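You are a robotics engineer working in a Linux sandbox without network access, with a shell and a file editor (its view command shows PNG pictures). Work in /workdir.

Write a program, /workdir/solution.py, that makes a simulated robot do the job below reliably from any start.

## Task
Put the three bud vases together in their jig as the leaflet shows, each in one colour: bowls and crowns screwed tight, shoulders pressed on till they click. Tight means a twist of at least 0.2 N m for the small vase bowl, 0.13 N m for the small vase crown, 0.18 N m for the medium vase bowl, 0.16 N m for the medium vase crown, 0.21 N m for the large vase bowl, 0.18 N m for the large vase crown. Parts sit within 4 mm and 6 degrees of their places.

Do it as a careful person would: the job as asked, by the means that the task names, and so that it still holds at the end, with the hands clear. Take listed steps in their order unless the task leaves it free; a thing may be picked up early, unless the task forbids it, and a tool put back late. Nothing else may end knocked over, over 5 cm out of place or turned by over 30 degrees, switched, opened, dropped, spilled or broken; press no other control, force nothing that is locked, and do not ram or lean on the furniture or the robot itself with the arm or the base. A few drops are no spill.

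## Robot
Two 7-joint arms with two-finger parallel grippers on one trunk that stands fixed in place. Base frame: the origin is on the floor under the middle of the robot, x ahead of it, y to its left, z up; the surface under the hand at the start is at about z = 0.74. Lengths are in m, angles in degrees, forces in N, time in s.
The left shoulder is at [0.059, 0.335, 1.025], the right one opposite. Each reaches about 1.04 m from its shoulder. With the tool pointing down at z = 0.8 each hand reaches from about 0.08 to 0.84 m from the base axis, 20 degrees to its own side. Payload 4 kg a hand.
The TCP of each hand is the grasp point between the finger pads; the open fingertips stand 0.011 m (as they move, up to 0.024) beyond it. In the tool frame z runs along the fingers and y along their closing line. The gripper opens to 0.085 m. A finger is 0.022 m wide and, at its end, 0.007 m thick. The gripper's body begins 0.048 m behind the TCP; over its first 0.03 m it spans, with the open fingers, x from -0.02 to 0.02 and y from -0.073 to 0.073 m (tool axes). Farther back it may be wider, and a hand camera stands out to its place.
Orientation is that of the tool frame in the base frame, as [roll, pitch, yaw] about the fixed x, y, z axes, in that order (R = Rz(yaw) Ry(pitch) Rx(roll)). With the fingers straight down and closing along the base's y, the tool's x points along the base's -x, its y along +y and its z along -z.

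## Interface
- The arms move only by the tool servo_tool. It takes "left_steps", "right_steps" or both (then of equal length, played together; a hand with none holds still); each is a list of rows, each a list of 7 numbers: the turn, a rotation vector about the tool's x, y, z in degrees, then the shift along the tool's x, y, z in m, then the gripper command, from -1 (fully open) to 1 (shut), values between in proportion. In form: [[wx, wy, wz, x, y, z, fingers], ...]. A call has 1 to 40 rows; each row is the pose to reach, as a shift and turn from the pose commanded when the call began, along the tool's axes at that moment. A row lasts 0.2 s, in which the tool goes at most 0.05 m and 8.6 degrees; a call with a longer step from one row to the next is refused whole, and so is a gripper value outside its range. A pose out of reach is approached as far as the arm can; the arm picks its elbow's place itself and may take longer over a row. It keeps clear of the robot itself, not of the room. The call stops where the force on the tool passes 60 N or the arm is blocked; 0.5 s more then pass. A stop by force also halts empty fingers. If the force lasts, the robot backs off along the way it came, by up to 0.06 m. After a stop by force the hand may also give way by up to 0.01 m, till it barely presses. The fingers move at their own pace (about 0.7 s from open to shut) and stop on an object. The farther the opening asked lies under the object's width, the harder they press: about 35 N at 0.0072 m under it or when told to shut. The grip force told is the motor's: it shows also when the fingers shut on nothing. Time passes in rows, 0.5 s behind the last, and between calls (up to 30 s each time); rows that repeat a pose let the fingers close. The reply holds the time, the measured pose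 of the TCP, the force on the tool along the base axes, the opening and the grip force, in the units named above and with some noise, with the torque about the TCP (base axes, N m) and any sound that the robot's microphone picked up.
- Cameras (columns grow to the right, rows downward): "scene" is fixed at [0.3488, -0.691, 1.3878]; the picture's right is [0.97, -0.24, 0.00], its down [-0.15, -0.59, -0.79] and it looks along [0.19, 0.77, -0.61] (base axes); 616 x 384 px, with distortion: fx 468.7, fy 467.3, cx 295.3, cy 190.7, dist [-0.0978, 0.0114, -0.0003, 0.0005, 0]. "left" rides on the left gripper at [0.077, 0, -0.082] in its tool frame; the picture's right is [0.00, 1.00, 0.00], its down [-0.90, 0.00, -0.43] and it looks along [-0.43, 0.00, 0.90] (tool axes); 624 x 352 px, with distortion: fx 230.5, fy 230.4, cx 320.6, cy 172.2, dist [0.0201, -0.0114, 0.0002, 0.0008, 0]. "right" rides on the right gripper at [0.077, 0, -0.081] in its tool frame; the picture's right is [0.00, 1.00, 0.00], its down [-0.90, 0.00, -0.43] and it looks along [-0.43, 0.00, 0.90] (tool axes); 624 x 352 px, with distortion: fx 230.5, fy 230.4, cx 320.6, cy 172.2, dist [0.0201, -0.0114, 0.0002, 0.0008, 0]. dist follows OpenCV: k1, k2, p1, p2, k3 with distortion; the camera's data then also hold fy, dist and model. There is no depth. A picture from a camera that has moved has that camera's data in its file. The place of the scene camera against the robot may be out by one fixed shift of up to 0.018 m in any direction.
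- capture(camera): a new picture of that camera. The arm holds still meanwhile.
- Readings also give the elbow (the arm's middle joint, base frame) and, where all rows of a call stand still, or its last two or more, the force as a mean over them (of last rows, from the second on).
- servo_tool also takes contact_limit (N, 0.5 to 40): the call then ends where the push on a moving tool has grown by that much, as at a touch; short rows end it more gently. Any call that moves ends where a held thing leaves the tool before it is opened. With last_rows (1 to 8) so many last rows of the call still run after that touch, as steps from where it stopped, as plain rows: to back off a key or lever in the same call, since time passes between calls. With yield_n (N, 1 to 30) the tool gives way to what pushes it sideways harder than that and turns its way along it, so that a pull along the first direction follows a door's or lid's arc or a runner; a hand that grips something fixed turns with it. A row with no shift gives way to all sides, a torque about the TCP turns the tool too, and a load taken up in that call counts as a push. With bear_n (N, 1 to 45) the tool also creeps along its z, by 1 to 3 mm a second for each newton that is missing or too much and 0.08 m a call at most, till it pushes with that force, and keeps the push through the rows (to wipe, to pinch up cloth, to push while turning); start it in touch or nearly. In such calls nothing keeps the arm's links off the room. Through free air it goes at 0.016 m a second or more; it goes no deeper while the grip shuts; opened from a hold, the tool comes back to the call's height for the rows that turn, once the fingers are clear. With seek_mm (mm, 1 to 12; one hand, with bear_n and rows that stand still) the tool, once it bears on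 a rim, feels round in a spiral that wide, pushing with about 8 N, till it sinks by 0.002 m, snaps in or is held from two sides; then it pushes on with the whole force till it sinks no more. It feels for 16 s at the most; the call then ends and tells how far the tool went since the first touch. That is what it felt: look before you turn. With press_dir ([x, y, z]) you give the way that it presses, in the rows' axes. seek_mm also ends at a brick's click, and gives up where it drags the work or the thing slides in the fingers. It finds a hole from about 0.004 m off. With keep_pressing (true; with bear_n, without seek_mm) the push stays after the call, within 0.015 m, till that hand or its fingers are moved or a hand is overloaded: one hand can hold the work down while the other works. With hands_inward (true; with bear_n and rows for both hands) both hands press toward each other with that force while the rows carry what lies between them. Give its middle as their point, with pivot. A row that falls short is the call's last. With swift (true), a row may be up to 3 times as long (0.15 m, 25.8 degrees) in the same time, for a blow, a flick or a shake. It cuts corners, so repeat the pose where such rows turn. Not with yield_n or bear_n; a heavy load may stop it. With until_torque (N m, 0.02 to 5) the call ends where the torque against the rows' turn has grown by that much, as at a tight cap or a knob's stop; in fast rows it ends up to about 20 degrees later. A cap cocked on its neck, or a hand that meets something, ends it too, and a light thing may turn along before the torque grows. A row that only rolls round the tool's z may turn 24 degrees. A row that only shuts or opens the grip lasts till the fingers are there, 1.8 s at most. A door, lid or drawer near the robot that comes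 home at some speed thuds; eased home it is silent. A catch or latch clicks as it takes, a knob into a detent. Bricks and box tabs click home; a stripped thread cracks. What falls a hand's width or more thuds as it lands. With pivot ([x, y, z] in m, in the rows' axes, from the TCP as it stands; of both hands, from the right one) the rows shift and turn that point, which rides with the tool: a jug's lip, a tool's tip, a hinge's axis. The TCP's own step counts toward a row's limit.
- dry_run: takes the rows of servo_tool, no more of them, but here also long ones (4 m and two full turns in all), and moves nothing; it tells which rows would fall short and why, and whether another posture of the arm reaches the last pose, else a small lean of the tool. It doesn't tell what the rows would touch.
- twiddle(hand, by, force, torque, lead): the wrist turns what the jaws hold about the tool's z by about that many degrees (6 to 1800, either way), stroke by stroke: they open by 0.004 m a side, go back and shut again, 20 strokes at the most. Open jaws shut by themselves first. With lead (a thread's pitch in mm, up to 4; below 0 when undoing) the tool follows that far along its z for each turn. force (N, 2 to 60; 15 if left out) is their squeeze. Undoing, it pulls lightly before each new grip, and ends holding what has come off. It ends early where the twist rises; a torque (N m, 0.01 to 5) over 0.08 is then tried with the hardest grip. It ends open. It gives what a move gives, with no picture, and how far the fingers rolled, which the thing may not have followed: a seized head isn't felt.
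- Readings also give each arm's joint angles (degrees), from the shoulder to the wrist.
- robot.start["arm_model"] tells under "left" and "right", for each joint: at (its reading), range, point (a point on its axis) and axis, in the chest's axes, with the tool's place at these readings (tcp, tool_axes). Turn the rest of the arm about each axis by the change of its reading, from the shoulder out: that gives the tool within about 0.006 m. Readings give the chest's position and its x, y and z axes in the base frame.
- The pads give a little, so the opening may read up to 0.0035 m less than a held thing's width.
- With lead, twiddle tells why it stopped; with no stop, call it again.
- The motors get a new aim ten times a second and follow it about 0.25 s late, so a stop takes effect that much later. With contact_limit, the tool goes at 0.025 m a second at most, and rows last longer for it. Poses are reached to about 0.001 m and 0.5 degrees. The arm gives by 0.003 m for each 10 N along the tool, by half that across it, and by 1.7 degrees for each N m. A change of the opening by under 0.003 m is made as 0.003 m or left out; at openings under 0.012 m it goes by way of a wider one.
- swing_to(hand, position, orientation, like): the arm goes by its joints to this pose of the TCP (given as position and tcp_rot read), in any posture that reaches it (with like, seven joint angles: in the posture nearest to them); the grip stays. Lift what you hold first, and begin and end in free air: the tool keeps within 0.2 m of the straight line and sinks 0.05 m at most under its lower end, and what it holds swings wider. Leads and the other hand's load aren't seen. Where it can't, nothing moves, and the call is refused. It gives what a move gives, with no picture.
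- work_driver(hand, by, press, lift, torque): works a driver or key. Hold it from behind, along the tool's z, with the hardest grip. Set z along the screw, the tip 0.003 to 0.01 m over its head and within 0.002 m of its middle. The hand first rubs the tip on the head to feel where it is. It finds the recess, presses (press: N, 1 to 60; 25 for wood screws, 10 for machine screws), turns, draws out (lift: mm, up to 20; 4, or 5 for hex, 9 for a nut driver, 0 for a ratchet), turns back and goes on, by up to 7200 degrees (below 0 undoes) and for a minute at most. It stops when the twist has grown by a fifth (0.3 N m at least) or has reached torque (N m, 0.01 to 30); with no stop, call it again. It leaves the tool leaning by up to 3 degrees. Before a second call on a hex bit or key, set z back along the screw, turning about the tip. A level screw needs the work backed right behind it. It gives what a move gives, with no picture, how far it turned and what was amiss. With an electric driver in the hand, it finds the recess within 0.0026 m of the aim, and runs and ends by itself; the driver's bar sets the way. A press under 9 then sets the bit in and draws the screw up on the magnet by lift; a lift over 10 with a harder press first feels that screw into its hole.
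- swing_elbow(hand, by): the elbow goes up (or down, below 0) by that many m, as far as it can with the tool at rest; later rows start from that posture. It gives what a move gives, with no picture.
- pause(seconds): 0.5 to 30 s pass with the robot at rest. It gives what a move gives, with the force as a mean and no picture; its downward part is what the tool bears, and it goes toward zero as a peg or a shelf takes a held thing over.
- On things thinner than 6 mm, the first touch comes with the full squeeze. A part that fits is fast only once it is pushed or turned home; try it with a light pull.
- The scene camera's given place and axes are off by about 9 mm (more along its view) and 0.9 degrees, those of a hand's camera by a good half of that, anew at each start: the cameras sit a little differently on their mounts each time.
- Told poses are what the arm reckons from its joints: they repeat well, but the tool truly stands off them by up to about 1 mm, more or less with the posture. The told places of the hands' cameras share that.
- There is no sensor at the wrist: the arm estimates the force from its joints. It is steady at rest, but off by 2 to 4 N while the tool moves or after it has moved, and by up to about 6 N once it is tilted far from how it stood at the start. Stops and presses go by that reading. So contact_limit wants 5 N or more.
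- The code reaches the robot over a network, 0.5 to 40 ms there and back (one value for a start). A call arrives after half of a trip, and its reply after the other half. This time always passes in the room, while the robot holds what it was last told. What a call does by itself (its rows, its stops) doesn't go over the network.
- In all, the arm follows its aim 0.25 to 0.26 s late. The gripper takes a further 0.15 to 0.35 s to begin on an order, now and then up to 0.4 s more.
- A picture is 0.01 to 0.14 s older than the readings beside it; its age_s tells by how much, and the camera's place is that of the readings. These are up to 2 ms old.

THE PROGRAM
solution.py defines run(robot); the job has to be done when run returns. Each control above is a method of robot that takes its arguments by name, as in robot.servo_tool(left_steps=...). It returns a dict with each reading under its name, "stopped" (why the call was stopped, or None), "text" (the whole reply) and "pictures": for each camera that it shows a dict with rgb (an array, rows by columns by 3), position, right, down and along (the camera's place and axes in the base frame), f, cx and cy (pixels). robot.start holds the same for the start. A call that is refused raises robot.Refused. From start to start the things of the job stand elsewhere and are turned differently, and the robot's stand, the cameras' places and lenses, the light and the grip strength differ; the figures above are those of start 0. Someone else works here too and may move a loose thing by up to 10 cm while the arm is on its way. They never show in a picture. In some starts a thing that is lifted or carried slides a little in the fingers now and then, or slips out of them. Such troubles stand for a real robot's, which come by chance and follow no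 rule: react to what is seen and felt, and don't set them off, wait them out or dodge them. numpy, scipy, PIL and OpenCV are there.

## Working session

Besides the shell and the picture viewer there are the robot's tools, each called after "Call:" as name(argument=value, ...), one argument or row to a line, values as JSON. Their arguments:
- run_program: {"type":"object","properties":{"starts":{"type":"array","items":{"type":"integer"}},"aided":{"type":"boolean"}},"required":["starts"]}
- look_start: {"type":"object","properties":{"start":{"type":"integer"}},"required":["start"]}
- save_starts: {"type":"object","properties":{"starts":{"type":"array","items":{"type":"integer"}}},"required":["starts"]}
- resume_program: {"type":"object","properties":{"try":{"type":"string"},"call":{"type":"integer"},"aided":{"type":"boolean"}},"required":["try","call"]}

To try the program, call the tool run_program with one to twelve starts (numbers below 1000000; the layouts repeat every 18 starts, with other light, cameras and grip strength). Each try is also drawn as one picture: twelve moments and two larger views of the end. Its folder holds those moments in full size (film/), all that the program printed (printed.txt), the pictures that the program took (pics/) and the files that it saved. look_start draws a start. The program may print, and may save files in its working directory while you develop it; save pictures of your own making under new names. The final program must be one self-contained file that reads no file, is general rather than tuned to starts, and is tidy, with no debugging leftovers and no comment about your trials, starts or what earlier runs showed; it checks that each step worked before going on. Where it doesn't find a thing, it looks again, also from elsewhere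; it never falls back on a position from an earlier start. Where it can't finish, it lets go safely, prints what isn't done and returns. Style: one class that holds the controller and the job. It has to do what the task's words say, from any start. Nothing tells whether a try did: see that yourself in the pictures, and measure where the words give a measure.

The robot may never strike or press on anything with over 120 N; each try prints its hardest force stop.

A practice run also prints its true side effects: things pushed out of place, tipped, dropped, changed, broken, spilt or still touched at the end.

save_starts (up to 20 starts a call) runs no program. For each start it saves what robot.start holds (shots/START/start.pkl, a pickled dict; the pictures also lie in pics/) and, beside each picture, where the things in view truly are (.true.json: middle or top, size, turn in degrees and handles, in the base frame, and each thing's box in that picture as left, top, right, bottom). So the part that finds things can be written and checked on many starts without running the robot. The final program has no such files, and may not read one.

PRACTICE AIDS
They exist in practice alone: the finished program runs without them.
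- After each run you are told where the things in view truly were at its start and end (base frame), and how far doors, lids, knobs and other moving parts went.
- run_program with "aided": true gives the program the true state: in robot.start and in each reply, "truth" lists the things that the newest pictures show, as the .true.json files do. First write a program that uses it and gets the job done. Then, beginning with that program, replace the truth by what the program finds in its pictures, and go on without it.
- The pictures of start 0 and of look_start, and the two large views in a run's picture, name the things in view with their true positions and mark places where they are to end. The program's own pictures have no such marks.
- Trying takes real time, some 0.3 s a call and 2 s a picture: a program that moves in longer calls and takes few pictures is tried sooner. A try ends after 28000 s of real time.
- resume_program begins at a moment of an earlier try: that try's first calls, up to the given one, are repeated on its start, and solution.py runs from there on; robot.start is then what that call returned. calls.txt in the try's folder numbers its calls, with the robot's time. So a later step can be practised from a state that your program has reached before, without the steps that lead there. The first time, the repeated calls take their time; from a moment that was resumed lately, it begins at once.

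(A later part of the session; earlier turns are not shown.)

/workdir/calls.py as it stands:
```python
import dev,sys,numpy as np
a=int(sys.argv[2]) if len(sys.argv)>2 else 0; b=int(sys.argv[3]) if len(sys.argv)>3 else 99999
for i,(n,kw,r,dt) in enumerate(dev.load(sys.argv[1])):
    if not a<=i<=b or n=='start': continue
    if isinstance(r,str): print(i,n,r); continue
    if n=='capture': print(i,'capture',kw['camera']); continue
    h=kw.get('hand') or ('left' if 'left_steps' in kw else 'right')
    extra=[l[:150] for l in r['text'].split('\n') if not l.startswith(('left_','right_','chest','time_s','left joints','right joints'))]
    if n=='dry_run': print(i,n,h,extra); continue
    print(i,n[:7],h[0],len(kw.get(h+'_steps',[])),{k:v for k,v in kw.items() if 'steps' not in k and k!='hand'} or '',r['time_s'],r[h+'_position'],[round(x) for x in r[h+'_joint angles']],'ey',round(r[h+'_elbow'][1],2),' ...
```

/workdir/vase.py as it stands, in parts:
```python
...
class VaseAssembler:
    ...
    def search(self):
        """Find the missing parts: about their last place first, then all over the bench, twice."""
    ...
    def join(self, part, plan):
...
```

Call:
run_program(
  starts=[0,1,3,5,12,13],
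  aided=true,
)

```text
start 0: the program ran to its end; ended at 1278 s after 494 calls; force stops 0; side effects: none; picture: runs/016_start0/film.png
truly, at the start (base frame, m): small vase foot middle [0.601, 0.28, 0.768], turned -175.0 degrees; small vase stem middle [0.731, 0.115, 0.75], turned -30.0 degrees; medium vase foot middle [0.451, 0.522, 0.771], turned 143.0 degrees; medium vase stem middle [0.401, 0.209, 0.751], turned -35.0 degrees; large vase foot middle [0.605, 0.516, 0.774], turned 167.0 degrees; large vase stem middle [0.699, 0.312, 0.753], turned -122.0 degrees; small vase bowl middle [0.584, -0.223, 0.757], turned -63.0 degrees; small vase shoulder middle [0.328, -0.147, 0.759], turned 110.0 degrees; small vase crown middle [0.424, 0.275, 0.754], turned -124.0 degrees; medium vase bowl middle [0.736, -0.286, 0.759], turned -36.0 degrees; medium vase shoulder middle [0.644, 0.111, 0.762], turned -32.0 degrees; medium vase crown middle [0.47, -0.264, 0.755], turned 97.0 degrees; large vase bowl middle [0.394, 0.105, 0.761], turned -100.0 degrees; large vase shoulder middle [0.714, -0.013, 0.764], turned 160.0 degrees; large vase crown middle [0.85, 0.382, 0.757], turned -146.0 degrees
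truly, at the end (base frame, m): small vase foot middle [0.512, 0.18, 0.778], turned -151.0 degrees; medium vase foot middle [0.512, 0.08, 0.781], turned 91.0 degrees; large vase foot middle [0.512, -0.02, 0.784], turned 151.0 degrees; large vase stem middle [0.512, -0.02, 0.799], turned -147.0 degrees; small vase bowl middle [0.512, 0.18, 0.816], turned 81.0 degrees; small vase shoulder middle [0.512, 0.18, 0.848], turned 164.0 degrees; small vase crown middle [0.512, 0.18, 0.875], turned -30.0 degrees; medium vase bowl middle [0.512, 0.08, 0.825], turned -48.0 degrees; medium vase shoulder middle [0.512, 0.08, 0.861], turned -10.0 degrees; medium vase crown middle [0.512, 0.08, 0.892], turned 88.0 degrees; large vase bowl middle [0.512, -0.02, 0.833], turned -147.0 degrees; large vase shoulder middle [0.512, -0.02, 0.875], turned 102.0 degrees; large vase crown middle [0.512, -0.02, 0.91], turned -119.0 degrees
all three vases are put together
1277.6 #494 END real 2613s cpu 34s elbow-wall 0.158 {'servo_tool': (331, 1360), 'swing_to': (8, 29), 'capture': (146, 230), 'twiddle': (9, 949)}

start 1: the program ran to its end; ended at 1231 s after 512 calls; force stops 0; side effects: none; picture: runs/016_start1/film.png
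truly, at the start (base frame, m): small vase foot middle [0.678, 0.082, 0.768], turned 66.0 degrees; small vase stem middle [0.633, -0.06, 0.75], turned -123.0 degrees; medium vase foot middle [0.722, 0.247, 0.771], turned 58.0 degrees; medium vase stem middle [0.592, 0.271, 0.751], turned 28.0 degrees; large vase foot middle [0.4, 0.187, 0.774], turned 73.0 degrees; large vase stem middle [0.54, -0.255, 0.753], turned 66.0 degrees; small vase bowl middle [0.454, -0.296, 0.757], turned -58.0 degrees; small vase shoulder middle [0.623, -0.316, 0.759], turned -24.0 degrees; small vase crown middle [0.694, -0.054, 0.754], turned 88.0 degrees; medium vase bowl middle [0.671, -0.411, 0.759], turned -122.0 degrees; medium vase shoulder middle [0.769, 0.011, 0.762], turned -59.0 degrees; medium vase crown middle [0.7, -0.124, 0.755], turned 3.0 degrees; large vase bowl middle [0.813, -0.347, 0.761], turned 85.0 degrees; large vase shoulder middle [0.622, -0.226, 0.764], turned -56.0 degrees; large vase crown middle [0.927, 0.252, 0.757], turned -100.0 degrees
truly, at the end (base frame, m): small vase foot middle [0.562, 0.08, 0.778], turned 89.0 degrees; medium vase foot middle [0.562, -0.02, 0.781], turned 90.0 degrees; large vase foot middle [0.562, -0.12, 0.784], turned 90.0 degrees; large vase stem middle [0.563, -0.119, 0.799], turned 14.0 degrees; small vase crown middle [0.562, 0.08, 0.875], turned 23.0 degrees; large vase bowl middle [0.562, -0.12, 0.833], turned 82.0 degrees; large vase shoulder middle [0.562, -0.12, 0.875], turned -57.0 degrees; large vase crown middle [0.927, 0.252, 0.757], turned -100.0 degrees; leaflet middle [0.926, -0.02, 0.873], turned -90.0 degrees
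stopped: DEV cut off
1231.5 #512 END real 2504s cpu 62s elbow-wall 0.145 {'servo_tool': (346, 1301), 'swing_to': (2, 10), 'capture': (155, 234), 'twiddle': (9, 879)}

start 3: the program ran to its end; ended at 1365 s after 527 calls; force stops 0; side effects: none; picture: runs/016_start3/film.png
truly, at the start (base frame, m): small vase foot middle [0.533, 0.241, 0.768], turned 79.0 degrees; small vase stem middle [0.732, 0.117, 0.75], turned -147.0 degrees; medium vase foot middle [0.513, 0.436, 0.771], turned -102.0 degrees; medium vase stem middle [0.619, 0.479, 0.751], turned -95.0 degrees; large vase foot middle [0.389, 0.063, 0.774], turned 174.0 degrees; large vase stem middle [0.728, -0.074, 0.753], turned -44.0 degrees; small vase bowl middle [0.398, -0.251, 0.757], turned -163.0 degrees; small vase shoulder middle [0.641, -0.306, 0.759], turned 144.0 degrees; small vase crown middle [0.649, 0.15, 0.754], turned -83.0 degrees; medium vase bowl middle [0.556, -0.231, 0.759], turned 168.0 degrees; medium vase shoulder middle [0.665, 0.021, 0.762], turned 97.0 degrees; medium vase crown middle [0.838, -0.277, 0.755], turned -45.0 degrees; large vase bowl middle [0.722, -0.182, 0.761], turned -70.0 degrees; large vase shoulder middle [0.402, -0.153, 0.764], turned -128.0 degrees; large vase crown middle [0.695, 0.286, 0.757], turned -126.0 degrees
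truly, at the end (base frame, m): small vase foot middle [0.512, 0.131, 0.778], turned 90.0 degrees; small vase stem middle [0.512, 0.13, 0.789], turned 70.0 degrees; medium vase foot middle [0.512, 0.03, 0.781], turned -89.0 degrees; medium vase stem middle [0.512, 0.03, 0.794], turned -109.0 degrees; large vase foot middle [0.512, -0.07, 0.784], turned -148.0 degrees; large vase stem middle [0.513, -0.07, 0.799], turned -134.0 degrees; small vase bowl middle [0.512, 0.131, 0.816], turned 106.0 degrees; small vase shoulder middle [0.512, 0.131, 0.848], turned 140.0 degrees; small vase crown middle [0.512, 0.131, 0.875], turned -67.0 degrees; medium vase bowl middle [0.512, 0.03, 0.824], turned 34.0 degrees; medium vase shoulder middle [0.512, 0.03, 0.861], turned 155.0 degrees; medium vase crown middle [0.512, 0.03, 0.892], turned -50.0 degrees; large vase bowl middle [0.512, -0.07, 0.833], turned 59.0 degrees; large vase shoulder middle [0.512, -0.07, 0.875], turned -146.0 degrees; large vase crown middle [0.512, -0.07, 0.91], turned 27.0 degrees
stopped: it found no way there; nothing moved
all three vases are put together
1365.3 #527 END real 2809s cpu 85s elbow-wall 0.151 {'servo_tool': (345, 1451), 'swing_to': (7, 33), 'capture': (164, 245), 'twiddle': (9, 967)}

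start 5: the program ran to its end; ended at 145 s after 82 calls; force stops 0; side effects: bud foot medium is still touched; picture: runs/016_start5/film.png
truly, at the start (base frame, m): small vase foot middle [0.528, 0.133, 0.768], turned -122.0 degrees; small vase stem middle [0.643, -0.089, 0.75], turned 91.0 degrees; medium vase foot middle [0.769, 0.275, 0.771], turned 41.0 degrees; medium vase stem middle [0.505, 0.415, 0.751], turned -176.0 degrees; large vase foot middle [0.514, 0.269, 0.774], turned -97.0 degrees; large vase stem middle [0.491, 0.031, 0.753], turned 173.0 degrees; small vase bowl middle [0.41, -0.121, 0.757], turned -103.0 degrees; small vase shoulder middle [0.972, -0.166, 0.759], turned -92.0 degrees; small vase crown middle [0.759, 0.055, 0.754], turned -140.0 degrees; medium vase bowl middle [0.769, -0.271, 0.759], turned 103.0 degrees; medium vase shoulder middle [0.731, 0.145, 0.762], turned 74.0 degrees; medium vase crown middle [0.544, -0.193, 0.755], turned 65.0 degrees; large vase bowl middle [0.701, -0.169, 0.761], turned -58.0 degrees; large vase shoulder middle [0.744, -0.033, 0.764], turned 133.0 degrees; large vase crown middle [0.818, 0.483, 0.757], turned -20.0 degrees
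truly, at the end (base frame, m): small vase foot middle [0.612, 0.18, 0.778], turned -90.0 degrees; medium vase foot middle [0.769, 0.275, 0.771], turned 41.0 degrees; medium vase stem middle [0.505, 0.415, 0.751], turned -176.0 degrees; large vase foot middle [0.514, 0.269, 0.774], turned -97.0 degrees; large vase stem middle [0.491, 0.031, 0.753], turned 173.0 degrees; small vase bowl middle [0.41, -0.121, 0.757], turned -103.0 degrees; small vase shoulder middle [0.972, -0.166, 0.759], turned -92.0 degrees; small vase crown middle [0.759, 0.055, 0.754], turned -140.0 degrees; medium vase bowl middle [0.769, -0.271, 0.759], turned 103.0 degrees; medium vase shoulder middle [0.731, 0.145, 0.762], turned 74.0 degrees; medium vase crown middle [0.544, -0.193, 0.755], turned 65.0 degrees; large vase crown middle [0.818, 0.483, 0.757], turned -20.0 degrees; leaflet middle [0.982, 0.122, 0.873], turned -91.0 degrees
stopped: gave up on the medium vase foot
not joined: medium vase foot, large vase foot, small vase stem, medium vase stem, large vase stem, small vase bowl, medium vase bowl, large vase bowl, small vase shoulder, medium vase shoulder, large vase shoulder, small vase crown, medium vase crown, large vase crown
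 144.5 #82 END real 357s cpu 29s elbow-wall 0.190 {'servo_tool': (49, 254), 'swing_to': (1, 5), 'capture': (32, 65)}

start 12: the program ran to its end; ended at 201 s after 88 calls; force stops 0; side effects: none; picture: runs/016_start12/film.png
truly, at the start (base frame, m): small vase foot middle [0.365, 0.338, 0.768], turned 101.0 degrees; small vase stem middle [0.654, -0.125, 0.75], turned 65.0 degrees; medium vase foot middle [0.558, 0.309, 0.771], turned 144.0 degrees; medium vase stem middle [0.697, 0.353, 0.751], turned -176.0 degrees; large vase foot middle [0.614, 0.402, 0.774], turned 114.0 degrees; large vase stem middle [0.732, 0.042, 0.753], turned 13.0 degrees; small vase bowl middle [0.498, -0.115, 0.757], turned -43.0 degrees; small vase shoulder middle [0.499, -0.202, 0.759], turned 101.0 degrees; small vase crown middle [0.445, 0.101, 0.754], turned 147.0 degrees; medium vase bowl middle [0.394, -0.177, 0.759], turned -110.0 degrees; medium vase shoulder middle [0.454, 0.258, 0.762], turned -47.0 degrees; medium vase crown middle [0.853, -0.135, 0.755], turned 74.0 degrees; large vase bowl middle [0.78, -0.234, 0.761], turned -172.0 degrees; large vase shoulder middle [0.692, 0.283, 0.764], turned 57.0 degrees; large vase crown middle [0.724, 0.191, 0.757], turned 32.0 degrees; leaflet middle [0.911, 0.157, 0.873], turned -89.0 degrees
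truly, at the end (base frame, m): small vase foot middle [0.365, 0.338, 0.768], turned 101.0 degrees; small vase stem middle [0.654, -0.125, 0.75], turned 65.0 degrees; medium vase foot middle [0.558, 0.309, 0.771], turned 144.0 degrees; medium vase stem middle [0.697, 0.353, 0.751], turned -176.0 degrees; large vase foot middle [0.614, 0.402, 0.774], turned 114.0 degrees; large vase stem middle [0.732, 0.042, 0.753], turned 13.0 degrees; small vase bowl middle [0.498, -0.115, 0.757], turned -43.0 degrees; small vase shoulder middle [0.499, -0.202, 0.759], turned 101.0 degrees; small vase crown middle [0.445, 0.101, 0.754], turned 147.0 degrees; medium vase bowl middle [0.394, -0.177, 0.759], turned -110.0 degrees; medium vase shoulder middle [0.454, 0.258, 0.762], turned -47.0 degrees; medium vase crown middle [0.853, -0.135, 0.755], turned 74.0 degrees; large vase bowl middle [0.78, -0.234, 0.761], turned -172.0 degrees; large vase shoulder middle [0.692, 0.283, 0.764], turned 57.0 degrees; large vase crown middle [0.724, 0.191, 0.757], turned 32.0 degrees
stopped: row 1 steps farther than a row can; nothing moved
not joined: small vase foot, medium vase foot, large vase foot, small vase stem, medium vase stem, large vase stem, small vase bowl, medium vase bowl, large vase bowl, small vase shoulder, medium vase shoulder, large vase shoulder, small vase crown, medium vase crown, large vase crown
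 200.7 #88 END real 505s cpu 66s elbow-wall 0.112 {'servo_tool': (45, 323), 'swing_to': (5, 19), 'capture': (37, 77)}

start 13: the program ran to its end; ended at 1223 s after 494 calls; force stops 0; side effects: none; picture: runs/016_start13/film.png
truly, at the start (base frame, m): small vase foot middle [0.746, 0.118, 0.768], turned 81.0 degrees; small vase stem middle [0.401, 0.01, 0.75], turned 68.0 degrees; medium vase foot middle [0.45, 0.124, 0.771], turned -5.0 degrees; medium vase stem middle [0.643, -0.029, 0.751], turned 7.0 degrees; large vase foot middle [0.705, 0.244, 0.774], turned 30.0 degrees; large vase stem middle [0.691, -0.017, 0.753], turned -142.0 degrees; small vase bowl middle [0.436, -0.425, 0.757], turned -90.0 degrees; small vase shoulder middle [0.665, -0.097, 0.759], turned 2.0 degrees; small vase crown middle [0.764, 0.041, 0.754], turned 164.0 degrees; medium vase bowl middle [0.742, -0.253, 0.759], turned 5.0 degrees; medium vase shoulder middle [0.769, -0.177, 0.762], turned 80.0 degrees; medium vase crown middle [0.56, -0.33, 0.755], turned -178.0 degrees; large vase bowl middle [0.604, -0.417, 0.761], turned 138.0 degrees; large vase shoulder middle [0.764, -0.377, 0.764], turned 138.0 degrees; large vase crown middle [0.572, 0.195, 0.757], turned 21.0 degrees
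truly, at the end (base frame, m): small vase foot middle [0.562, -0.02, 0.778], turned 89.0 degrees; small vase stem middle [0.562, -0.02, 0.789], turned 22.0 degrees; medium vase foot middle [0.563, -0.12, 0.781], turned 29.0 degrees; medium vase stem middle [0.562, -0.12, 0.794], turned 26.0 degrees; large vase foot middle [0.562, -0.22, 0.784], turned -29.0 degrees; large vase stem middle [0.562, -0.22, 0.799], turned -169.0 degrees; small vase bowl middle [0.562, -0.02, 0.816], turned -126.0 degrees; small vase shoulder middle [0.562, -0.02, 0.848], turned -23.0 degrees; small vase crown middle [0.562, -0.02, 0.875], turned -147.0 degrees; medium vase bowl middle [0.563, -0.12, 0.824], turned 163.0 degrees; medium vase shoulder middle [0.563, -0.12, 0.861], turned -35.0 degrees; medium vase crown middle [0.563, -0.12, 0.892], turned -100.0 degrees; large vase bowl middle [0.562, -0.22, 0.833], turned 148.0 degrees; large vase shoulder middle [0.562, -0.22, 0.875], turned -164.0 degrees; large vase crown middle [0.562, -0.22, 0.91], turned -99.0 degrees
all three vases are put together
1223.3 #494 END real 2563s cpu 45s elbow-wall 0.154 {'servo_tool': (339, 1303), 'swing_to': (4, 15), 'capture': (142, 205), 'twiddle': (9, 978)}
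```

```bash
cd /workdir; grep -v "confirm\|grip\|square_up" runs/016_start0/log.txt | cut -c1-250 | sed -n '20,200p'
```

```text
 262.4 #148    found small stem [0.686, 0.067, 0.74] tilt 0 err[-0.4, 0.6, -0.4] tilt 0
 262.4 #148 PICK small stem left [0.686, 0.067, 0.767] yaw 117 pitch 0->0 w 0.02 to seat
 284.6 #163    measure 0.80 [0.3, -0.3] err[-1.5, -0.2, -0.6] tilt 0 dyaw -0.0
 292.7 #168    servo {'contact_limit': 6} gap 0.7 F [0.0, -0.5, 1.1] ['stopped in row 17  touch']
joined the small vase stem
 296.1 #172 PICK medium stem left [0.4, 0.209, 0.769] yaw 40 pitch 0->0 w 0.02 to seat
 313.5 #186    measure 0.87 [-0.2, -0.7] err[-1.1, 0.4, -0.6] tilt 0 dyaw 1.0
 322.0 #191    servo {'contact_limit': 6} gap 0.0 F [-1.3, -0.5, 1.4] ['stopped in row 19  touch']
joined the medium vase stem
 327.7 #196 PICK large stem left [0.698, 0.313, 0.771] yaw 28 pitch 0->0 w 0.021 to seat
 351.0 #211    measure 0.83 [0.1, 0.2] err[-0.9, 0.3, -0.2] tilt 0 dyaw -0.0
 358.2 #214    servo {'contact_limit': 6} gap -0.1 F [-0.6, 0.2, 2.3] ['stopped in row 22  touch']
joined the large vase stem
 361.8 #218 PICK small bowl right [0.584, -0.223, 0.78] yaw 12 pitch 0->0 w 0.044 to [0.44, -0.15]
 388.7 #233    servo {'contact_limit': 6}  F [1.9, 0.0, -0.3] ['stopped in row 12  touch']
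 390.3 #234 PICK small bowl left [0.443, -0.149, 0.78] yaw -52 pitch 0->0 w 0.044 to seat
 417.6 #250    measure 0.79 [-1.2, 0.2] err[-0.7, 0.0, -0.4] tilt 0
 423.5 #255    servo {'contact_limit': 6} gap 3.3 F [-0.1, -0.4, 1.8] ['stopped in row 6  touch']
 426.9 #256    servo {'bear_n': 5} gap 3.1 F [0.6, -2.3, 4.9] []
 545.4 #259    twiddle 490.7 ['fingers rolled: 850.0', 'strokes: 6']
 545.4 #259    twiddle 544.1 ['fingers rolled: 399.0', 'strokes: 5', 'stopped: the twist at the wrist rose to the torque asked for']
joined the small vase bowl
 547.0 #262 PICK medium bowl right [0.736, -0.286, 0.783] yaw 4 pitch 0->0 w 0.052 to seat
 572.6 #278    measure 0.85 [0.5, -0.7] err[-0.6, -0.2, -0.0] tilt 0
 578.6 #283    servo {'contact_limit': 6} gap 2.8 F [1.2, -0.5, -0.8] ['stopped in row 7  touch']
 582.0 #284    servo {'bear_n': 5} gap 2.4 F [1.0, -0.3, 3.8] []
 682.1 #287    twiddle 642.5 ['fingers rolled: 760.0', 'strokes: 5']
 682.1 #287    twiddle 681.0 ['fingers rolled: 219.0', 'strokes: 4', 'stopped: the twist at the wrist rose to the torque asked for']
joined the medium vase bowl
 683.8 #290 PICK large bowl right [0.394, 0.104, 0.786] yaw 43 pitch 0->0 w 0.06 to seat
 698.6 #302    measure 0.75 [0.2, -0.3] err[-0.6, -0.1, -0.3] tilt 0
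 704.7 #307    servo {'contact_limit': 6} gap 4.0 F [2.7, -0.4, -0.7] ['stopped in row 7  touch']
 708.0 #308    servo {'bear_n': 5} gap 3.6 F [2.2, -2.0, 2.4] []
 806.3 #311    twiddle 768.4 ['fingers rolled: 780.0', 'strokes: 5']
 806.3 #311    twiddle 805.1 ['fingers rolled: 193.0', 'strokes: 4', 'stopped: the twist at the wrist rose to the torque asked for']
joined the large vase bowl
 807.9 #314 PICK small shoulder left [0.328, -0.148, 0.764] yaw -61 pitch 0->0 w 0.043 to seat
 836.1 #330    measure 0.91 [1.2, 0.2] err[-1.4, 0.2, -0.6] tilt 0
 842.2 #335    servo {'contact_limit': 6} gap 2.2 F [0.7, -1.1, 2.8] ['stopped in row 7  touch']
 844.3 #336    servo {'bear_n': 26} gap 0.8 F [-5.2, 0.6, 25.4] ['heard: snap']
joined the small vase shoulder
 849.5 #341 PICK medium shoulder left [0.643, 0.111, 0.763] yaw -21 pitch 0->0 w 0.051 to seat
 867.4 #353    measure 0.95 [-0.5, 1.3] err[-1.1, 0.1, -0.0] tilt 0
 873.7 #358    servo {'contact_limit': 6} gap 1.1 F [-0.2, 0.5, 1.5] ['stopped in row 8  touch']
 875.8 #359    servo {'bear_n': 26} gap 0.0 F [-6.0, 1.9, 24.4] ['heard: snap']
joined the medium vase shoulder
 881.4 #364 PICK large shoulder left [0.711, -0.014, 0.764] yaw -168 pitch -20->-20 w 0.058 to [0.62, -0.13]
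 904.0 #374    servo {'contact_limit': 6}  F [-0.9, 0.1, 2.4] ['stopped in row 13  touch']
 905.7 #375 PICK large shoulder right [0.617, -0.129, 0.763] yaw 20 pitch 0->0 w 0.058 to seat
 935.5 #391    measure 0.90 [0.2, -0.0] err[-0.4, -0.1, 0.4] tilt 0
 941.6 #396    servo {'contact_limit': 6} gap 1.6 F [1.9, -0.5, 0.6] ['stopped in row 7  touch']
 943.7 #397    servo {'bear_n': 26} gap 0.1 F [-3.1, -5.9, 24.7] ['heard: snap']
joined the large vase shoulder
 948.7 #402 PICK small crown left [0.423, 0.275, 0.779] yaw -99 pitch 0->0 w 0.037 to seat
 978.1 #419    measure 0.81 [0.0, 0.2] err[-1.4, 0.4, -0.8] tilt 0
 984.1 #424    servo {'contact_limit': 6} gap 2.3 F [0.6, -0.2, 1.3] ['stopped in row 7  touch']
 987.4 #425    servo {'bear_n': 5} gap 1.8 F [-0.2, -0.2, 4.4] []
1046.7 #427    twiddle 1045.2 ['fingers rolled: 638.0', 'strokes: 6', 'stopped: the twist at the wrist rose to the torque asked for']
joined the small vase crown
1048.4 #430 PICK medium crown right [0.47, -0.264, 0.782] yaw 10 pitch 0->0 w 0.043 to seat
1074.4 #446    measure 0.90 [1.3, -1.0] err[0.1, -0.9, 0.4] tilt 0
1080.7 #451    servo {'contact_limit': 6} gap 1.8 F [1.4, -1.3, -0.9] ['stopped in row 8  touch']
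1084.2 #452    servo {'bear_n': 5} gap 1.1 F [1.2, 0.0, 3.9] []
1154.6 #454    twiddle 1153.0 ['fingers rolled: 610.0', 'strokes: 6', 'stopped: the twist at the wrist rose to the torque asked for']
joined the medium vase crown
1156.2 #457 PICK large crown left [0.843, 0.385, 0.781] yaw -27 pitch 40->40 w 0.05 to [0.67, 0.38]
1182.5 #471    servo {'contact_limit': 6}  F [0.8, -0.3, 3.6] ['stopped in row 13  touch']
1184.0 #472 PICK large crown left [0.676, 0.384, 0.784] yaw 5 pitch 0->0 w 0.05 to seat
1204.6 #485    measure 0.81 [-0.3, 0.2] err[-0.7, 0.2, -0.6] tilt 0
1207.8 #487    servo {'contact_limit': 6} gap 3.1 F [-0.3, -0.7, 1.8] ['stopped in row 7  touch']
1211.2 #488    servo {'bear_n': 5} gap 2.9 F [-1.6, -0.6, 4.0] []
1270.9 #490    twiddle 1269.3 ['fingers rolled: 628.0', 'strokes: 6', 'stopped: the twist at the wrist rose to the torque asked for']
joined the large vase crown
all three vases are put together
1277.6 #494 END real 2613s cpu 34s elbow-wall 0.158 {'servo_tool': (331, 1360), 'swing_to': (8, 29), 'capture': (146, 230), 'twiddle': (9, 949)}
```

View /workdir/runs/016_start0/film.png

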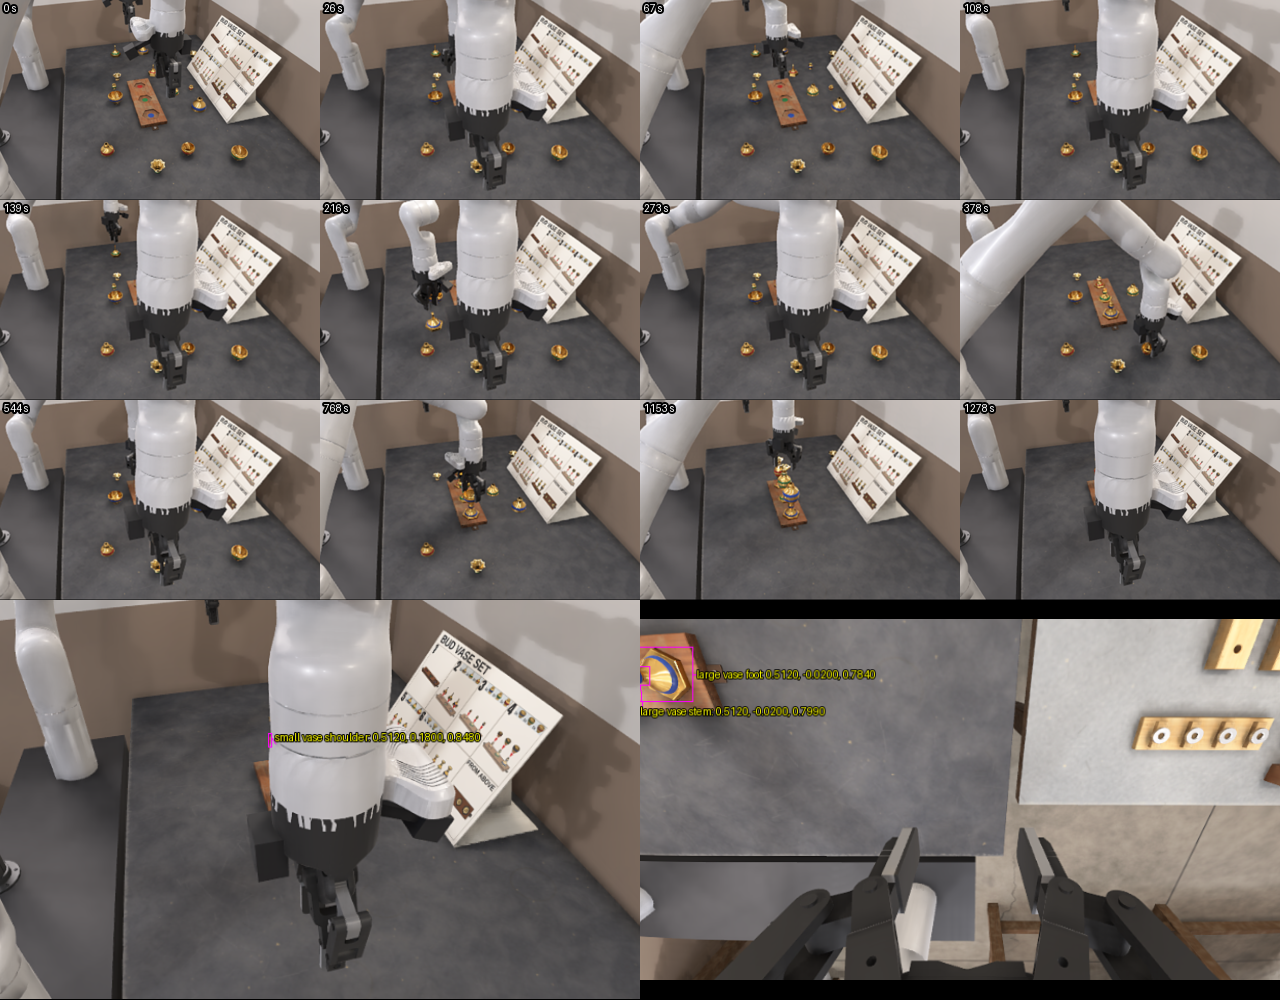

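```bash
cd /workdir && cat > st.py <<'E'
"""summary of joins and setbacks: python3 st.py runs/016_*"""
import sys,re,collections
S=collections.defaultdict(list)
for d in sys.argv[1:]:
    cur=None; rec=''
    for l in open(d+'/log.txt'):
        m=re.search(r'PICK (\w+ \w+) (\w+).* to (.*)',l)
        if m: cur=m.group(1); rec=d.split('start')[1]+m.group(2)[0]+':'
        m=re.search(r"servo \{'(\w+)': (\d+)(.*)\} gap (\S+)",l)
        if m: rec+=' '+('seek' if 'seek' in m.group(3) else 'b'+m.group(2)+'=' if m.group(1)=='bear_n' else '')+m.group(4)+('S' if 'snap' in l else '')
        m=re.search(r"rolled: (\S+?)\.0",l)
        if m: rec+=' r'+m.group(1)+('H' if 'too hard' in l else '')
        if l.startswith('joined'): S[cur].append(rec)
for k,v in S.items(): print(k.ljust(16),' | '.join(v))
E
python3 st.py runs/016_*; for k in 0 1 3 5 12 13; do echo == $k; grep -n "setback\|stopped:\ [a-z]* [a-z]* *[^t]\|recognise\|found\|heard\|not at" runs/016_start$k/log.txt | grep -v "snap\|twiddle" | cut -c1-200 | uniq -f1 | head -30; done
```

```text
small foot       0l: -0.0 | 1l: -0.2 | 13l: 0.0 | 3l: 0.0 | 5l: 0.0
medium foot      0l: 0.0 | 1l: -0.1 | 13l: 3.2 seek-1.2 | 3l: 4.0 seek-0.9
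large foot       0l: 0.2 | 1l: -0.4 | 13r: -0.2 | 3l: 0.1
small stem       0l: 0.7 | 1l: 0.7 | 13r: 1.0 | 3l: 0.9
medium stem      0l: 0.0 | 1l: 0.1 | 13r: 0.5 | 3l: -0.3
large stem       0l: -0.1 | 1r: 0.5 | 13r: -0.0 | 3r: 0.0
small bowl       0l: 3.3 b5=3.1 r850 r399 | 1r: 2.8 b5=2.6 r760 r245 | 13r: 2.9 b5=2.6 r770 r244 | 3r: 3.2 b5=3.0 r750 r271
medium bowl      0r: 2.8 b5=2.4 r760 r219 | 1r: 2.4 b5=2.1 r770 r199 | 13r: 3.2 b5=2.6 r790 r296 | 3r: 2.9 b5=2.7 r770 r322
large bowl       0r: 4.0 b5=3.6 r780 r193 | 1r: 3.9 b5=3.5 r790 r199 | 13r: 3.6 b5=3.2 r810 r150 | 3r: 4.3 seek2.0 b5=1.3 r790 r199
small shoulder   0l: 2.2 b26=0.8S | 1r: 1.7 b26=0.6S | 13r: 1.9 b26=0.7S | 3r: 2.1 b26=0.7S
medium shoulder  0l: 1.1 b26=0.0S | 1l: 1.5 b26=0.4S | 13r: 1.1 b26=-0.3S | 3l: 1.3 b26=-0.2S
large shoulder   0r: 1.6 b26=0.1S | 1r: 1.6 b26=0.4S | 13r: 1.5 b26=0.2S | 3l: 1.3 b26=0.1S
small crown      0l: 2.3 b5=1.8 r638 | 1r: 2.1 b5=1.6 r609 | 13l: 2.7 b5=2.1 r612 | 3l: 2.3 b5=1.9 r606
medium crown     0r: 1.8 b5=1.1 r610 | 1r: 4.5 seek0.1 b5=0.9 r770 r2 | 13r: 1.5 b5=0.7 r629 | 3r: 1.5 b5=1.0 r618
large crown      0l: 3.1 b5=2.9 r628 | 13r: 2.3 b5=1.9 r592 | 3l: 2.9 b5=2.4 r619
== 0
5:  93.2 #52 recognise 22 views 17s missing [] moved []
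32:setback: the large vase foot does not go into its place
45:setback: the small vase stem is not where it was
46: 262.4 #148 recognise 3 views 0s missing [] moved []
47: 262.4 #148    found small stem [0.686, 0.067, 0.74] tilt 0 err[-0.4, 0.6, -0.4] tilt 0
== 1
2:  84.7 #49 recognise 22 views 45s missing [] moved []
18:setback: the medium vase foot slipped out of the fingers
19: 173.7 #91 recognise 3 views 1s missing [] moved []
20: 173.7 #91    found medium foot [0.703, 0.189, 0.74] tilt 0 err[-0.8, -1.3, -0.6] tilt 0 dyaw 1.1
65:setback: the large vase stem slipped out of the fingers
66: 347.7 #215 recognise 3 views 3s missing [] moved ['small bowl']
67: 347.7 #215    found large stem [0.499, -0.206, 0.74] tilt 0 err[-0.5, 0.3, 0.0] tilt 0
115:setback: the large vase bowl does not go into its place
190:1220.9 #498 recognise 1 views 0s missing [] moved []
191:setback: the large vase crown cannot be taken
192:1222.5 #500 recognise 1 views 0s missing [] moved []
193:setback: the large vase crown cannot be taken
194:1224.0 #502 recognise 1 views 0s missing [] moved []
195:setback: the large vase crown cannot be taken
196:1225.5 #504 recognise 1 views 0s missing [] moved []
197:setback: the large vase crown cannot be taken
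198:1227.0 #506 recognise 1 views 0s missing [] moved []
199:setback: the large vase crown cannot be taken
200:1228.5 #508 recognise 1 views 0s missing [] moved []
201:setback: the large vase crown cannot be taken
202:1230.0 #510 recognise 1 views 0s missing [] moved []
203:setback: the large vase crown cannot be taken
204:1231.5 #512 recognise 1 views 0s missing [] moved []
205:setback: the large vase crown cannot be taken
== 3
3:  89.2 #50 recognise 22 views 56s missing ['small stem', 'medium stem'] moved []
7: 161.9 #78 recognise 12 views 19s missing [] moved []
8: 161.9 #78    found small stem [0.731, 0.117, 0.74] tilt 0 err[-0.8, 0.5, -0.4] tilt 0
9: 161.9 #78    found medium stem [0.618, 0.48, 0.74] tilt 0 err[-1.0, 0.7, 0.4] tilt 0
21:setback: the medium vase foot is not where it was
22: 227.1 #111 recognise 3 views 0s missing [] moved []
23: 227.1 #111    found medium foot [0.548, 0.499, 0.74] tilt 0 err[-0.4, 0.5, -0.6] tilt 0 dyaw 0.3
178:setback: the large vase crown slipped out of the fingers
179:1229.0 #483 recognise 3 views 2s missing [] moved []
180:1229.0 #483    found large crown [0.578, 0.279, 0.751] tilt 68 err[-0.8, 0.5, -0.2] tilt 68
181:1246.7 #489 recognise 3 views 2s missing [] moved []
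182:1246.7 #489    found large crown [0.578, 0.279, 0.751] tilt 69 err[-0.9, 0.3, 0.2] tilt 68
199:stopped: it found no way there; nothing moved
200:the hand is not at its rest: it found no way there; nothing moved
== 5
2:  84.6 #49 recognise 22 views 23s missing [] moved []
16:setback: there is no way to the seat of the medium vase foot
17:setback: there is no way to set the medium vase foot down
30:stopped: gave up on the medium vase foot
31:the hand is not at its rest: there is no way to set the medium vase foot down
== 12
3:  88.6 #50 recognise 22 views 49s missing ['small stem'] moved []
6: 158.9 #77 recognise 12 views 21s missing ['small stem'] moved []
8: 184.8 #81 recognise 1 views 0s missing ['small stem'] moved []
9: 184.8 #81 recognise 0 views 0s missing ['small stem'] moved []
10: 187.2 #83 recognise 1 views 0s missing ['small stem'] moved []
11: 192.5 #85 recognise 1 views 0s missing ['small stem'] moved []
12:stopped: row 1 steps farther than a row can; nothing moved
== 13
3:  84.9 #50 recognise 22 views 34s missing [] moved []grep: warning: stray \ before white space
grep: warning: stray \ before white space
grep: warning: stray \ before white space
grep: warning: stray \ before white space
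grep: warning: stray \ before white space
grep: warning: stray \ before white space
```

```bash
cd /workdir && sed -n '22,40p' runs/016_start0/log.txt | cut -c1-200; echo; sed -n '103,128p' runs/016_start1/log.txt | cut -c1-200; echo; grep -A12 "PICK medium crown" runs/016_start1/log.txt | cut -c1-200; echo; sed -n '176,202p' runs/016_start3/log.txt | cut -c1-200; echo; sed -n 1,18p runs/016_start5/log.txt | cut -c1-200;  python3 calls.py runs/016_start5 76 82 | cut -c1-200; python3 calls.py runs/016_start12 78 90 | cut -c1-250; python3 calls.py runs/016_start3 520 530 | cut -c1-250
```

```text
 156.8 #89    servo {'contact_limit': 6} gap 0.0 F [-1.2, -0.3, 1.8] ['stopped in row 8  touch']
joined the medium vase foot
 160.9 #93 PICK large foot left [0.604, 0.516, 0.81] yaw 18 pitch 0->0 w 0.008 to seat
 165.0 #95    confirm 0.88 [-0.1, -0.2] err[-1.2, -0.6, -0.2] tilt 0 dyaw -0.0 w 0.0300
 169.0 #98    confirm 0.89 [-0.2, 0.0] err[-1.3, -0.5, -0.2] tilt 0 dyaw -0.5 w 0.0300
 174.8 #104    confirm 0.86 [-0.1, 0.0] err[-1.4, 0.5, -0.2] tilt 0 dyaw -0.2 w 0.0076
 182.9 #106    grip 0.86 shift [2.0, 0.4, -0.0] turn [-0.0, 0.0, 0.9] err[-1.4, 0.3, 5.3] tilt 0 dyaw 1.0
 184.9 #108    grip 0.75 shift [0.4, 0.2, 0.0] turn [0.0, -0.0, 4.9] err[-1.4, 0.2, 5.4] tilt 0 dyaw 1.0
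 188.0 #110    servo {'contact_limit': 6} gap 5.5 F [0.3, 0.3, 0.9] ['stopped in row 6  touch']
 205.1 #111    servo {'bear_n': 10, 'seek_mm': 3} gap 4.6 F [-3.3, 4.4, 7.3] ['the left tool went since the first touch: [0.0009, -0.0003, -0.0008]']
setback: the large vase foot does not go into its place
 211.6 #114    servo {'contact_limit': 6}  F [-2.2, -0.3, 1.5] ['stopped in row 10  touch']
 213.2 #115 PICK large foot left [0.367, -0.03, 0.81] yaw -50 pitch 0->0 w 0.008 to seat
 214.8 #117    confirm 0.86 [-0.8, -0.7] err[-0.7, -0.1, -0.2] tilt 0 dyaw -0.4 w 0.0300
 218.5 #120    confirm 0.89 [-0.0, 0.1] err[-0.7, -0.0, -0.2] tilt 0 dyaw 0.0 w 0.0300
 222.5 #124    confirm 0.89 [-0.2, 0.0] err[-0.9, 0.0, -0.2] tilt 0 dyaw 0.3 w 0.0076
 225.3 #126    grip 0.87 shift [-0.1, -0.6, -0.0] turn [-0.0, 0.0, 0.8] err[-0.8, -0.5, -0.4] tilt 0 dyaw 0.0
 227.4 #128    grip 0.81 shift [-1.3, -1.1, 0.0] turn [-0.0, 0.0, 3.4] err[-1.1, -0.2, -0.2] tilt 0 dyaw 0.4
 233.7 #133    servo {'contact_limit': 6} gap 0.2 F [-0.5, -1.1, 0.9] ['stopped in row 9  touch']

 657.3 #297    confirm 0.98 [0.0, -0.0] err[-0.2, -0.8, 0.4] tilt 0 w 0.0760
 663.6 #303    confirm 0.99 [-0.4, -1.3] err[0.4, -1.1, 0.4] tilt 0 w 0.0592
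 669.6 #305    servo {'contact_limit': 6}  F [-0.5, -0.3, 1.3] ['stopped in row 13  touch']
 671.1 #306 PICK large bowl right [0.672, -0.413, 0.786] yaw -7 pitch 0->0 w 0.06 to seat
 673.1 #308    confirm 0.97 [-0.2, 0.5] err[-0.4, -0.3, 0.4] tilt 0 w 0.0760
 677.2 #311    confirm 0.94 [0.9, -0.3] err[0.6, -0.6, 0.4] tilt 0 w 0.0760
 683.4 #317    confirm 0.94 [-0.4, -0.6] err[0.2, -0.3, 0.4] tilt 0 w 0.0592
 688.6 #319    grip 0.92 shift [0.6, -0.4, -0.0] turn [-0.0, -0.0, -0.0] err[0.3, -1.2, 1.3] tilt 4
 690.4 #321    grip 0.94 shift [0.2, -0.6, -0.0] turn [0.0, 0.0, 0.0] err[1.2, -1.5, 1.0] tilt 4
 690.4 #321    measure 0.72 [0.2, -0.0] err[-1.1, -0.4, -0.3] tilt 0
 693.8 #324    servo {'contact_limit': 6} gap 7.7 F [-1.3, -0.4, 2.5] ['stopped in row 4  touch']
 710.9 #325    servo {'bear_n': 10, 'seek_mm': 3} gap 4.1 F [-3.0, -2.6, 6.5] ['the right tool went since the first touch: [0.0002, -0.0001, -0.0036]']
setback: the large vase bowl does not go into its place
 718.5 #328    servo {'contact_limit': 6}  F [-2.6, -0.9, 2.0] ['stopped in row 13  touch']
 720.1 #329 PICK large bowl right [0.419, -0.119, 0.786] yaw 31 pitch 0->0 w 0.06 to seat
 721.6 #331    confirm 0.97 [-3.6, 4.1] err[-0.0, -1.3, 0.4] tilt 0 w 0.0764
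 721.6 #331 PICK large bowl right [0.415, -0.115, 0.786] yaw 31 pitch 0->0 w 0.06 to seat
 723.0 #333    confirm 0.97 [0.0, 0.3] err[-0.0, -1.0, 0.4] tilt 0 w 0.0764
 727.1 #336    confirm 0.93 [0.9, 0.4] err[0.9, -0.6, 0.4] tilt 0 w 0.0764
 730.9 #340    confirm 0.94 [0.8, -0.8] err[0.6, -0.4, 0.4] tilt 0 w 0.0588
 733.8 #342    grip 0.92 shift [-0.3, -0.0, 0.0] turn [0.0, 0.0, -0.0] err[0.5, -1.0, -0.0] tilt 0
 735.6 #344    grip 0.94 shift [-0.6, 0.3, -0.0] turn [-0.0, 0.0, -0.0] err[0.3, -0.7, 0.0] tilt 0
 735.6 #344    measure 0.71 [-0.4, 0.7] err[-0.4, 0.2, -0.3] tilt 0
 741.3 #349    servo {'contact_limit': 6} gap 3.9 F [-1.3, -2.4, 2.1] ['stopped in row 6  touch']
 744.6 #350    servo {'bear_n': 5} gap 3.5 F [-0.3, -2.8, 4.5] []
 843.4 #353    twiddle 806.4 ['fingers rolled: 790.0', 'strokes: 5']

1080.1 #469 PICK medium crown right [0.7, -0.125, 0.782] yaw 18 pitch 0->0 w 0.043 to seat
1083.5 #471    confirm 0.88 [0.5, 0.0] err[0.3, -0.5, 0.0] tilt 0 w 0.0588
1088.0 #474    confirm 0.89 [-0.1, 0.0] err[0.2, -0.5, 0.0] tilt 0 w 0.0588
1093.8 #480    confirm 0.92 [-0.5, 0.5] err[-0.3, 0.0, 0.0] tilt 0 w 0.0420
1098.8 #482    grip 0.91 shift [-0.8, -0.8, 0.0] turn [0.0, 0.0, -0.0] err[-0.2, -1.5, -2.2] tilt 6
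1100.6 #484    grip 0.93 shift [-0.9, -0.3, -0.0] turn [-0.0, -0.0, 0.0] err[-0.7, -1.4, -2.1] tilt 6
1100.6 #484    measure 0.85 [1.4, 0.4] err[0.1, -0.7, 0.4] tilt 0
1104.5 #487    servo {'contact_limit': 6} gap 4.5 F [-2.4, -1.2, 1.1] ['stopped in row 6  touch']
1121.6 #488    servo {'bear_n': 10, 'seek_mm': 3} gap 0.1 F [-2.2, -1.2, 8.5] ['the right tool went since the first touch: [0.0018, -0.0017, -0.0043]']
1124.9 #489    servo {'bear_n': 5} gap 0.9 F [-5.3, -1.7, 6.2] []
1210.9 #492    twiddle 1188.0 ['fingers rolled: 770.0', 'strokes: 5']
1210.9 #492    twiddle 1209.4 ['fingers rolled: 2.0', 'strokes: 2', 'stopped: the twist at the wrist rose to the torque asked for']
joined the medium vase crown

1211.4 #475    confirm 0.93 [-1.2, -0.3] err[-0.7, 0.5, -0.2] tilt 1 w 0.0489
1213.8 #476    servo {}  F [0.8, 0.7, 0.8] ['stopped in row 9 : the held thing left the tool']
setback: the large vase crown slipped out of the fingers
1229.0 #483 recognise 3 views 2s missing [] moved []
1229.0 #483    found large crown [0.578, 0.279, 0.751] tilt 68 err[-0.8, 0.5, -0.2] tilt 68
1246.7 #489 recognise 3 views 2s missing [] moved []
1246.7 #489    found large crown [0.578, 0.279, 0.751] tilt 69 err[-0.9, 0.3, 0.2] tilt 68
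1246.7 #489 PICK large crown left [0.572, 0.31, 0.774] yaw 102 pitch -5->60 w 0.05 to [0.58, 0.29]
1250.2 #491    confirm 0.87 [0.5, -0.1] err[-0.5, 0.2, 0.2] tilt 68 w 0.0660
1254.7 #494    confirm 0.91 [-0.4, 0.5] err[-0.9, 0.7, 0.2] tilt 68 w 0.0660
1257.6 #497    confirm 0.93 [-0.3, -0.5] err[-0.2, 1.2, 0.2] tilt 68 w 0.0492
1266.7 #499    servo {'contact_limit': 6}  F [1.0, -0.7, 3.5] ['stopped in row 13  touch']
1268.2 #500 PICK large crown left [0.585, 0.283, 0.784] yaw -6 pitch 0->0 w 0.05 to seat
1272.2 #502    confirm 0.90 [-0.6, 1.7] err[0.2, 0.6, -0.2] tilt 0 w 0.0663
1276.5 #505    confirm 0.90 [0.1, -0.2] err[0.3, 0.3, -0.2] tilt 0 w 0.0663
1282.2 #511    confirm 0.93 [0.2, 1.2] err[-0.5, 0.5, -0.2] tilt 0 w 0.0492
1288.4 #513    grip 0.93 shift [-0.9, 0.7, 0.0] turn [-0.0, 0.0, -0.0] err[0.3, 0.4, -0.1] tilt 0
1290.2 #515    grip 0.95 shift [-0.8, 0.5, 0.0] turn [0.0, 0.0, 0.0] err[0.9, 0.6, -0.2] tilt 0
1290.2 #515    measure 0.75 [1.0, -0.9] err[-0.1, 0.1, -0.6] tilt 0
1294.2 #518    servo {'contact_limit': 6} gap 2.9 F [1.4, -0.6, 1.8] ['stopped in row 7  touch']
1297.5 #519    servo {'bear_n': 5} gap 2.4 F [1.1, 1.0, 6.2] []
1357.5 #521    twiddle 1356.0 ['fingers rolled: 619.0', 'strokes: 6', 'stopped: the twist at the wrist rose to the torque asked for']
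joined the large vase crown
stopped: it found no way there; nothing moved
the hand is not at its rest: it found no way there; nothing moved
all three vases are put together
1365.3 #527 END real 2809s cpu 85s elbow-wall 0.151 {'servo_tool': (345, 1451), 'swing_to': (7, 33), 'capture': (164, 245), 'twiddle': (9, 967)}

   9.0 #3    square_up right [-4.0, 23.0, -26.0, 83.0, 10.0, 77.0, 17.0] [14.0, 20.0, 1.0, 84.0, -0.0, 76.0, 26.0] []
  84.6 #49 recognise 22 views 23s missing [] moved []
  84.6 #49    jig [0.6114, 0.0792] [0.6106, 0.0792] wall 0.672 tilted []
  84.6 #49 PICK small foot left [0.527, 0.132, 0.8] yaw -23 pitch 0->0 w 0.005 to seat
 112.6 #52    confirm 0.88 [0.3, 0.1] err[-1.2, -0.5, -0.6] tilt 0 dyaw -0.6 w 0.0303
 115.9 #55    confirm 0.92 [0.0, -0.2] err[-1.2, -0.7, -0.6] tilt 0 dyaw -1.2 w 0.0303
 118.7 #58    confirm 0.89 [-0.4, -0.3] err[-0.6, -1.0, -0.6] tilt 0 dyaw -0.5 w 0.0048
 121.2 #60    grip 0.91 shift [-0.2, -0.3, 0.0] turn [0.0, -0.0, -0.3] err[-1.0, -1.2, -0.4] tilt 0 dyaw -0.2
 123.2 #62    grip 0.79 shift [-1.3, -0.4, -0.0] turn [0.0, -0.0, -5.3] err[-0.5, -1.3, -0.2] tilt 0 dyaw -0.8
 129.2 #67    servo {'contact_limit': 6} gap 0.0 F [0.4, -0.1, 2.1] ['stopped in row 8  touch']
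joined the small vase foot
 132.7 #71 PICK medium foot left [0.769, 0.274, 0.805] yaw -5 pitch 0->0 w 0.006 to seat
 135.4 #73    confirm 0.88 [-0.7, -0.3] err[-1.0, -0.9, -0.6] tilt 0 dyaw 0.2 w 0.0300
 139.1 #76    confirm 0.91 [0.2, 0.2] err[-0.9, -0.7, -0.6] tilt 0 dyaw 0.2 w 0.0300
 144.5 #82    confirm 0.90 [-0.1, -0.1] err[-1.0, -0.7, -0.6] tilt 0 dyaw 0.4 w 0.0057
setback: there is no way to the seat of the medium vase foot
setback: there is no way to set the medium vase foot down
setback: there is no way to set the medium vase foot down
76 capture left
77 servo_t l 3  140.3 [0.7687, 0.2744, 0.8045] [2, 72, -13, 26, 12, 83, -2] ey 0.32 w 0.03 Fz 0.4 
78 servo_t l 2  141.2 [0.7674, 0.2746, 0.8053] [2, 71, -13, 28, 12, 81, -3] ey 0.33 w 0.03 Fz 1.9 
79 servo_t l 2  142.1 [0.768, 0.2738, 0.8049] [2, 72, -13, 26, 13, 82, -3] ey 0.32 w 0.03 Fz 0.8 
80 servo_t l 2  143.0 [0.7688, 0.2747, 0.8049] [2, 72, -13, 25, 12, 83, -2] ey 0.32 w 0.03 Fz 0.9 
81 servo_t l 3  144.5 [0.7688, 0.2747, 0.8049] [2, 72, -13, 25, 12, 83, -2] ey 0.32 w 0.0057 Fz 0.5 
82 capture left
78 servo_t r 10  178.1 [0.4195, -0.4502, 1.0394] [-53, 15, -43, 95, 10, 74, 8] ey -0.42 w 0.0851 Fz -0.1 
79 swing_t r 0 {'position': [0.4195, -0.4502, 1.0394], 'orientation': [-179.9, -0.29999999999999405, 0.1000000000000065], 'like': [-17.693374717220646, 20.0, 0.0, 88.0, 0.0, 72.0, 17.79389831413542]} 180.5 [0.4199, -0.4499, 1.0396] [-25, 11, -8, 96, 
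80 servo_t l 17  184.8 [0.5177, 0.6046, 0.8414] [29, 55, 57, 124, 0, -10, -64] ey 0.17 w 0.0851 Fz -2.3 
81 capture left
82 servo_t l 6  187.2 [0.4569, 0.6063, 0.8401] [30, 55, 59, 132, -2, -14, -64] ey 0.17 w 0.0851 Fz -1.0 
83 capture left
84 servo_t l 22  192.5 [0.2096, 0.5542, 0.8804] [-16, 15, 63, 136, -35, 43, -62] ey 0.37 w 0.0851 Fz -0.3 
85 capture left
86 servo_tool REFUSED row 1 steps farther than a row can; nothing moved
87 servo_t l 24  198.3 [0.4202, 0.4409, 1.0402] [5, 11, 26, 97, -5, 74, 23] ey 0.33 w 0.0851 Fz 1.6 
88 swing_t l 0 {'position': [0.4202, 0.4409, 1.0402], 'orientation': [180.0, 0.30000000000000676, 0.09999999999999377], 'like': [-16.506542852337663, 20.0, 0.0, 88.0, 0.0, 72.0, 16.40654285233768]} 200.7 [0.42, 0.441, 1.0398] [-23, 11, -7, 96, 2, 74,
520 twiddle l 0 {'by': 1260, 'lead': 1.0, 'torque': 0.35} 1356.0 [0.5127, -0.0702, 0.938] [62, 52, 52, 58, 142, -85, -24] ey 0.04 w 0.0717 Fz 0.2 ['fingers rolled: 619.0', 'strokes: 6', 'stopped: the twist at the wrist rose to the torque asked for']
521 servo_t l 3  1357.5 [0.5127, -0.0702, 0.938] [62, 52, 52, 58, 142, -85, -24] ey 0.04 w 0.0624 Fz 0.2 
522 capture left
523 servo_t l 5  1359.1 [0.5511, -0.0666, 0.976] [55, 54, 51, 45, 141, -94, -26] ey 0.05 w 0.0624 Fz 0.7 
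524 capture left
525 swing_to REFUSED it found no way there; nothing moved
526 servo_t l 28  1365.3 [0.4195, 0.3898, 1.0385] [50, 41, 106, 100, 140, -93, -121] ey 0.13 w 0.0624 Fz -0.1 
527 swing_to REFUSED it found no way there; nothing moved
```

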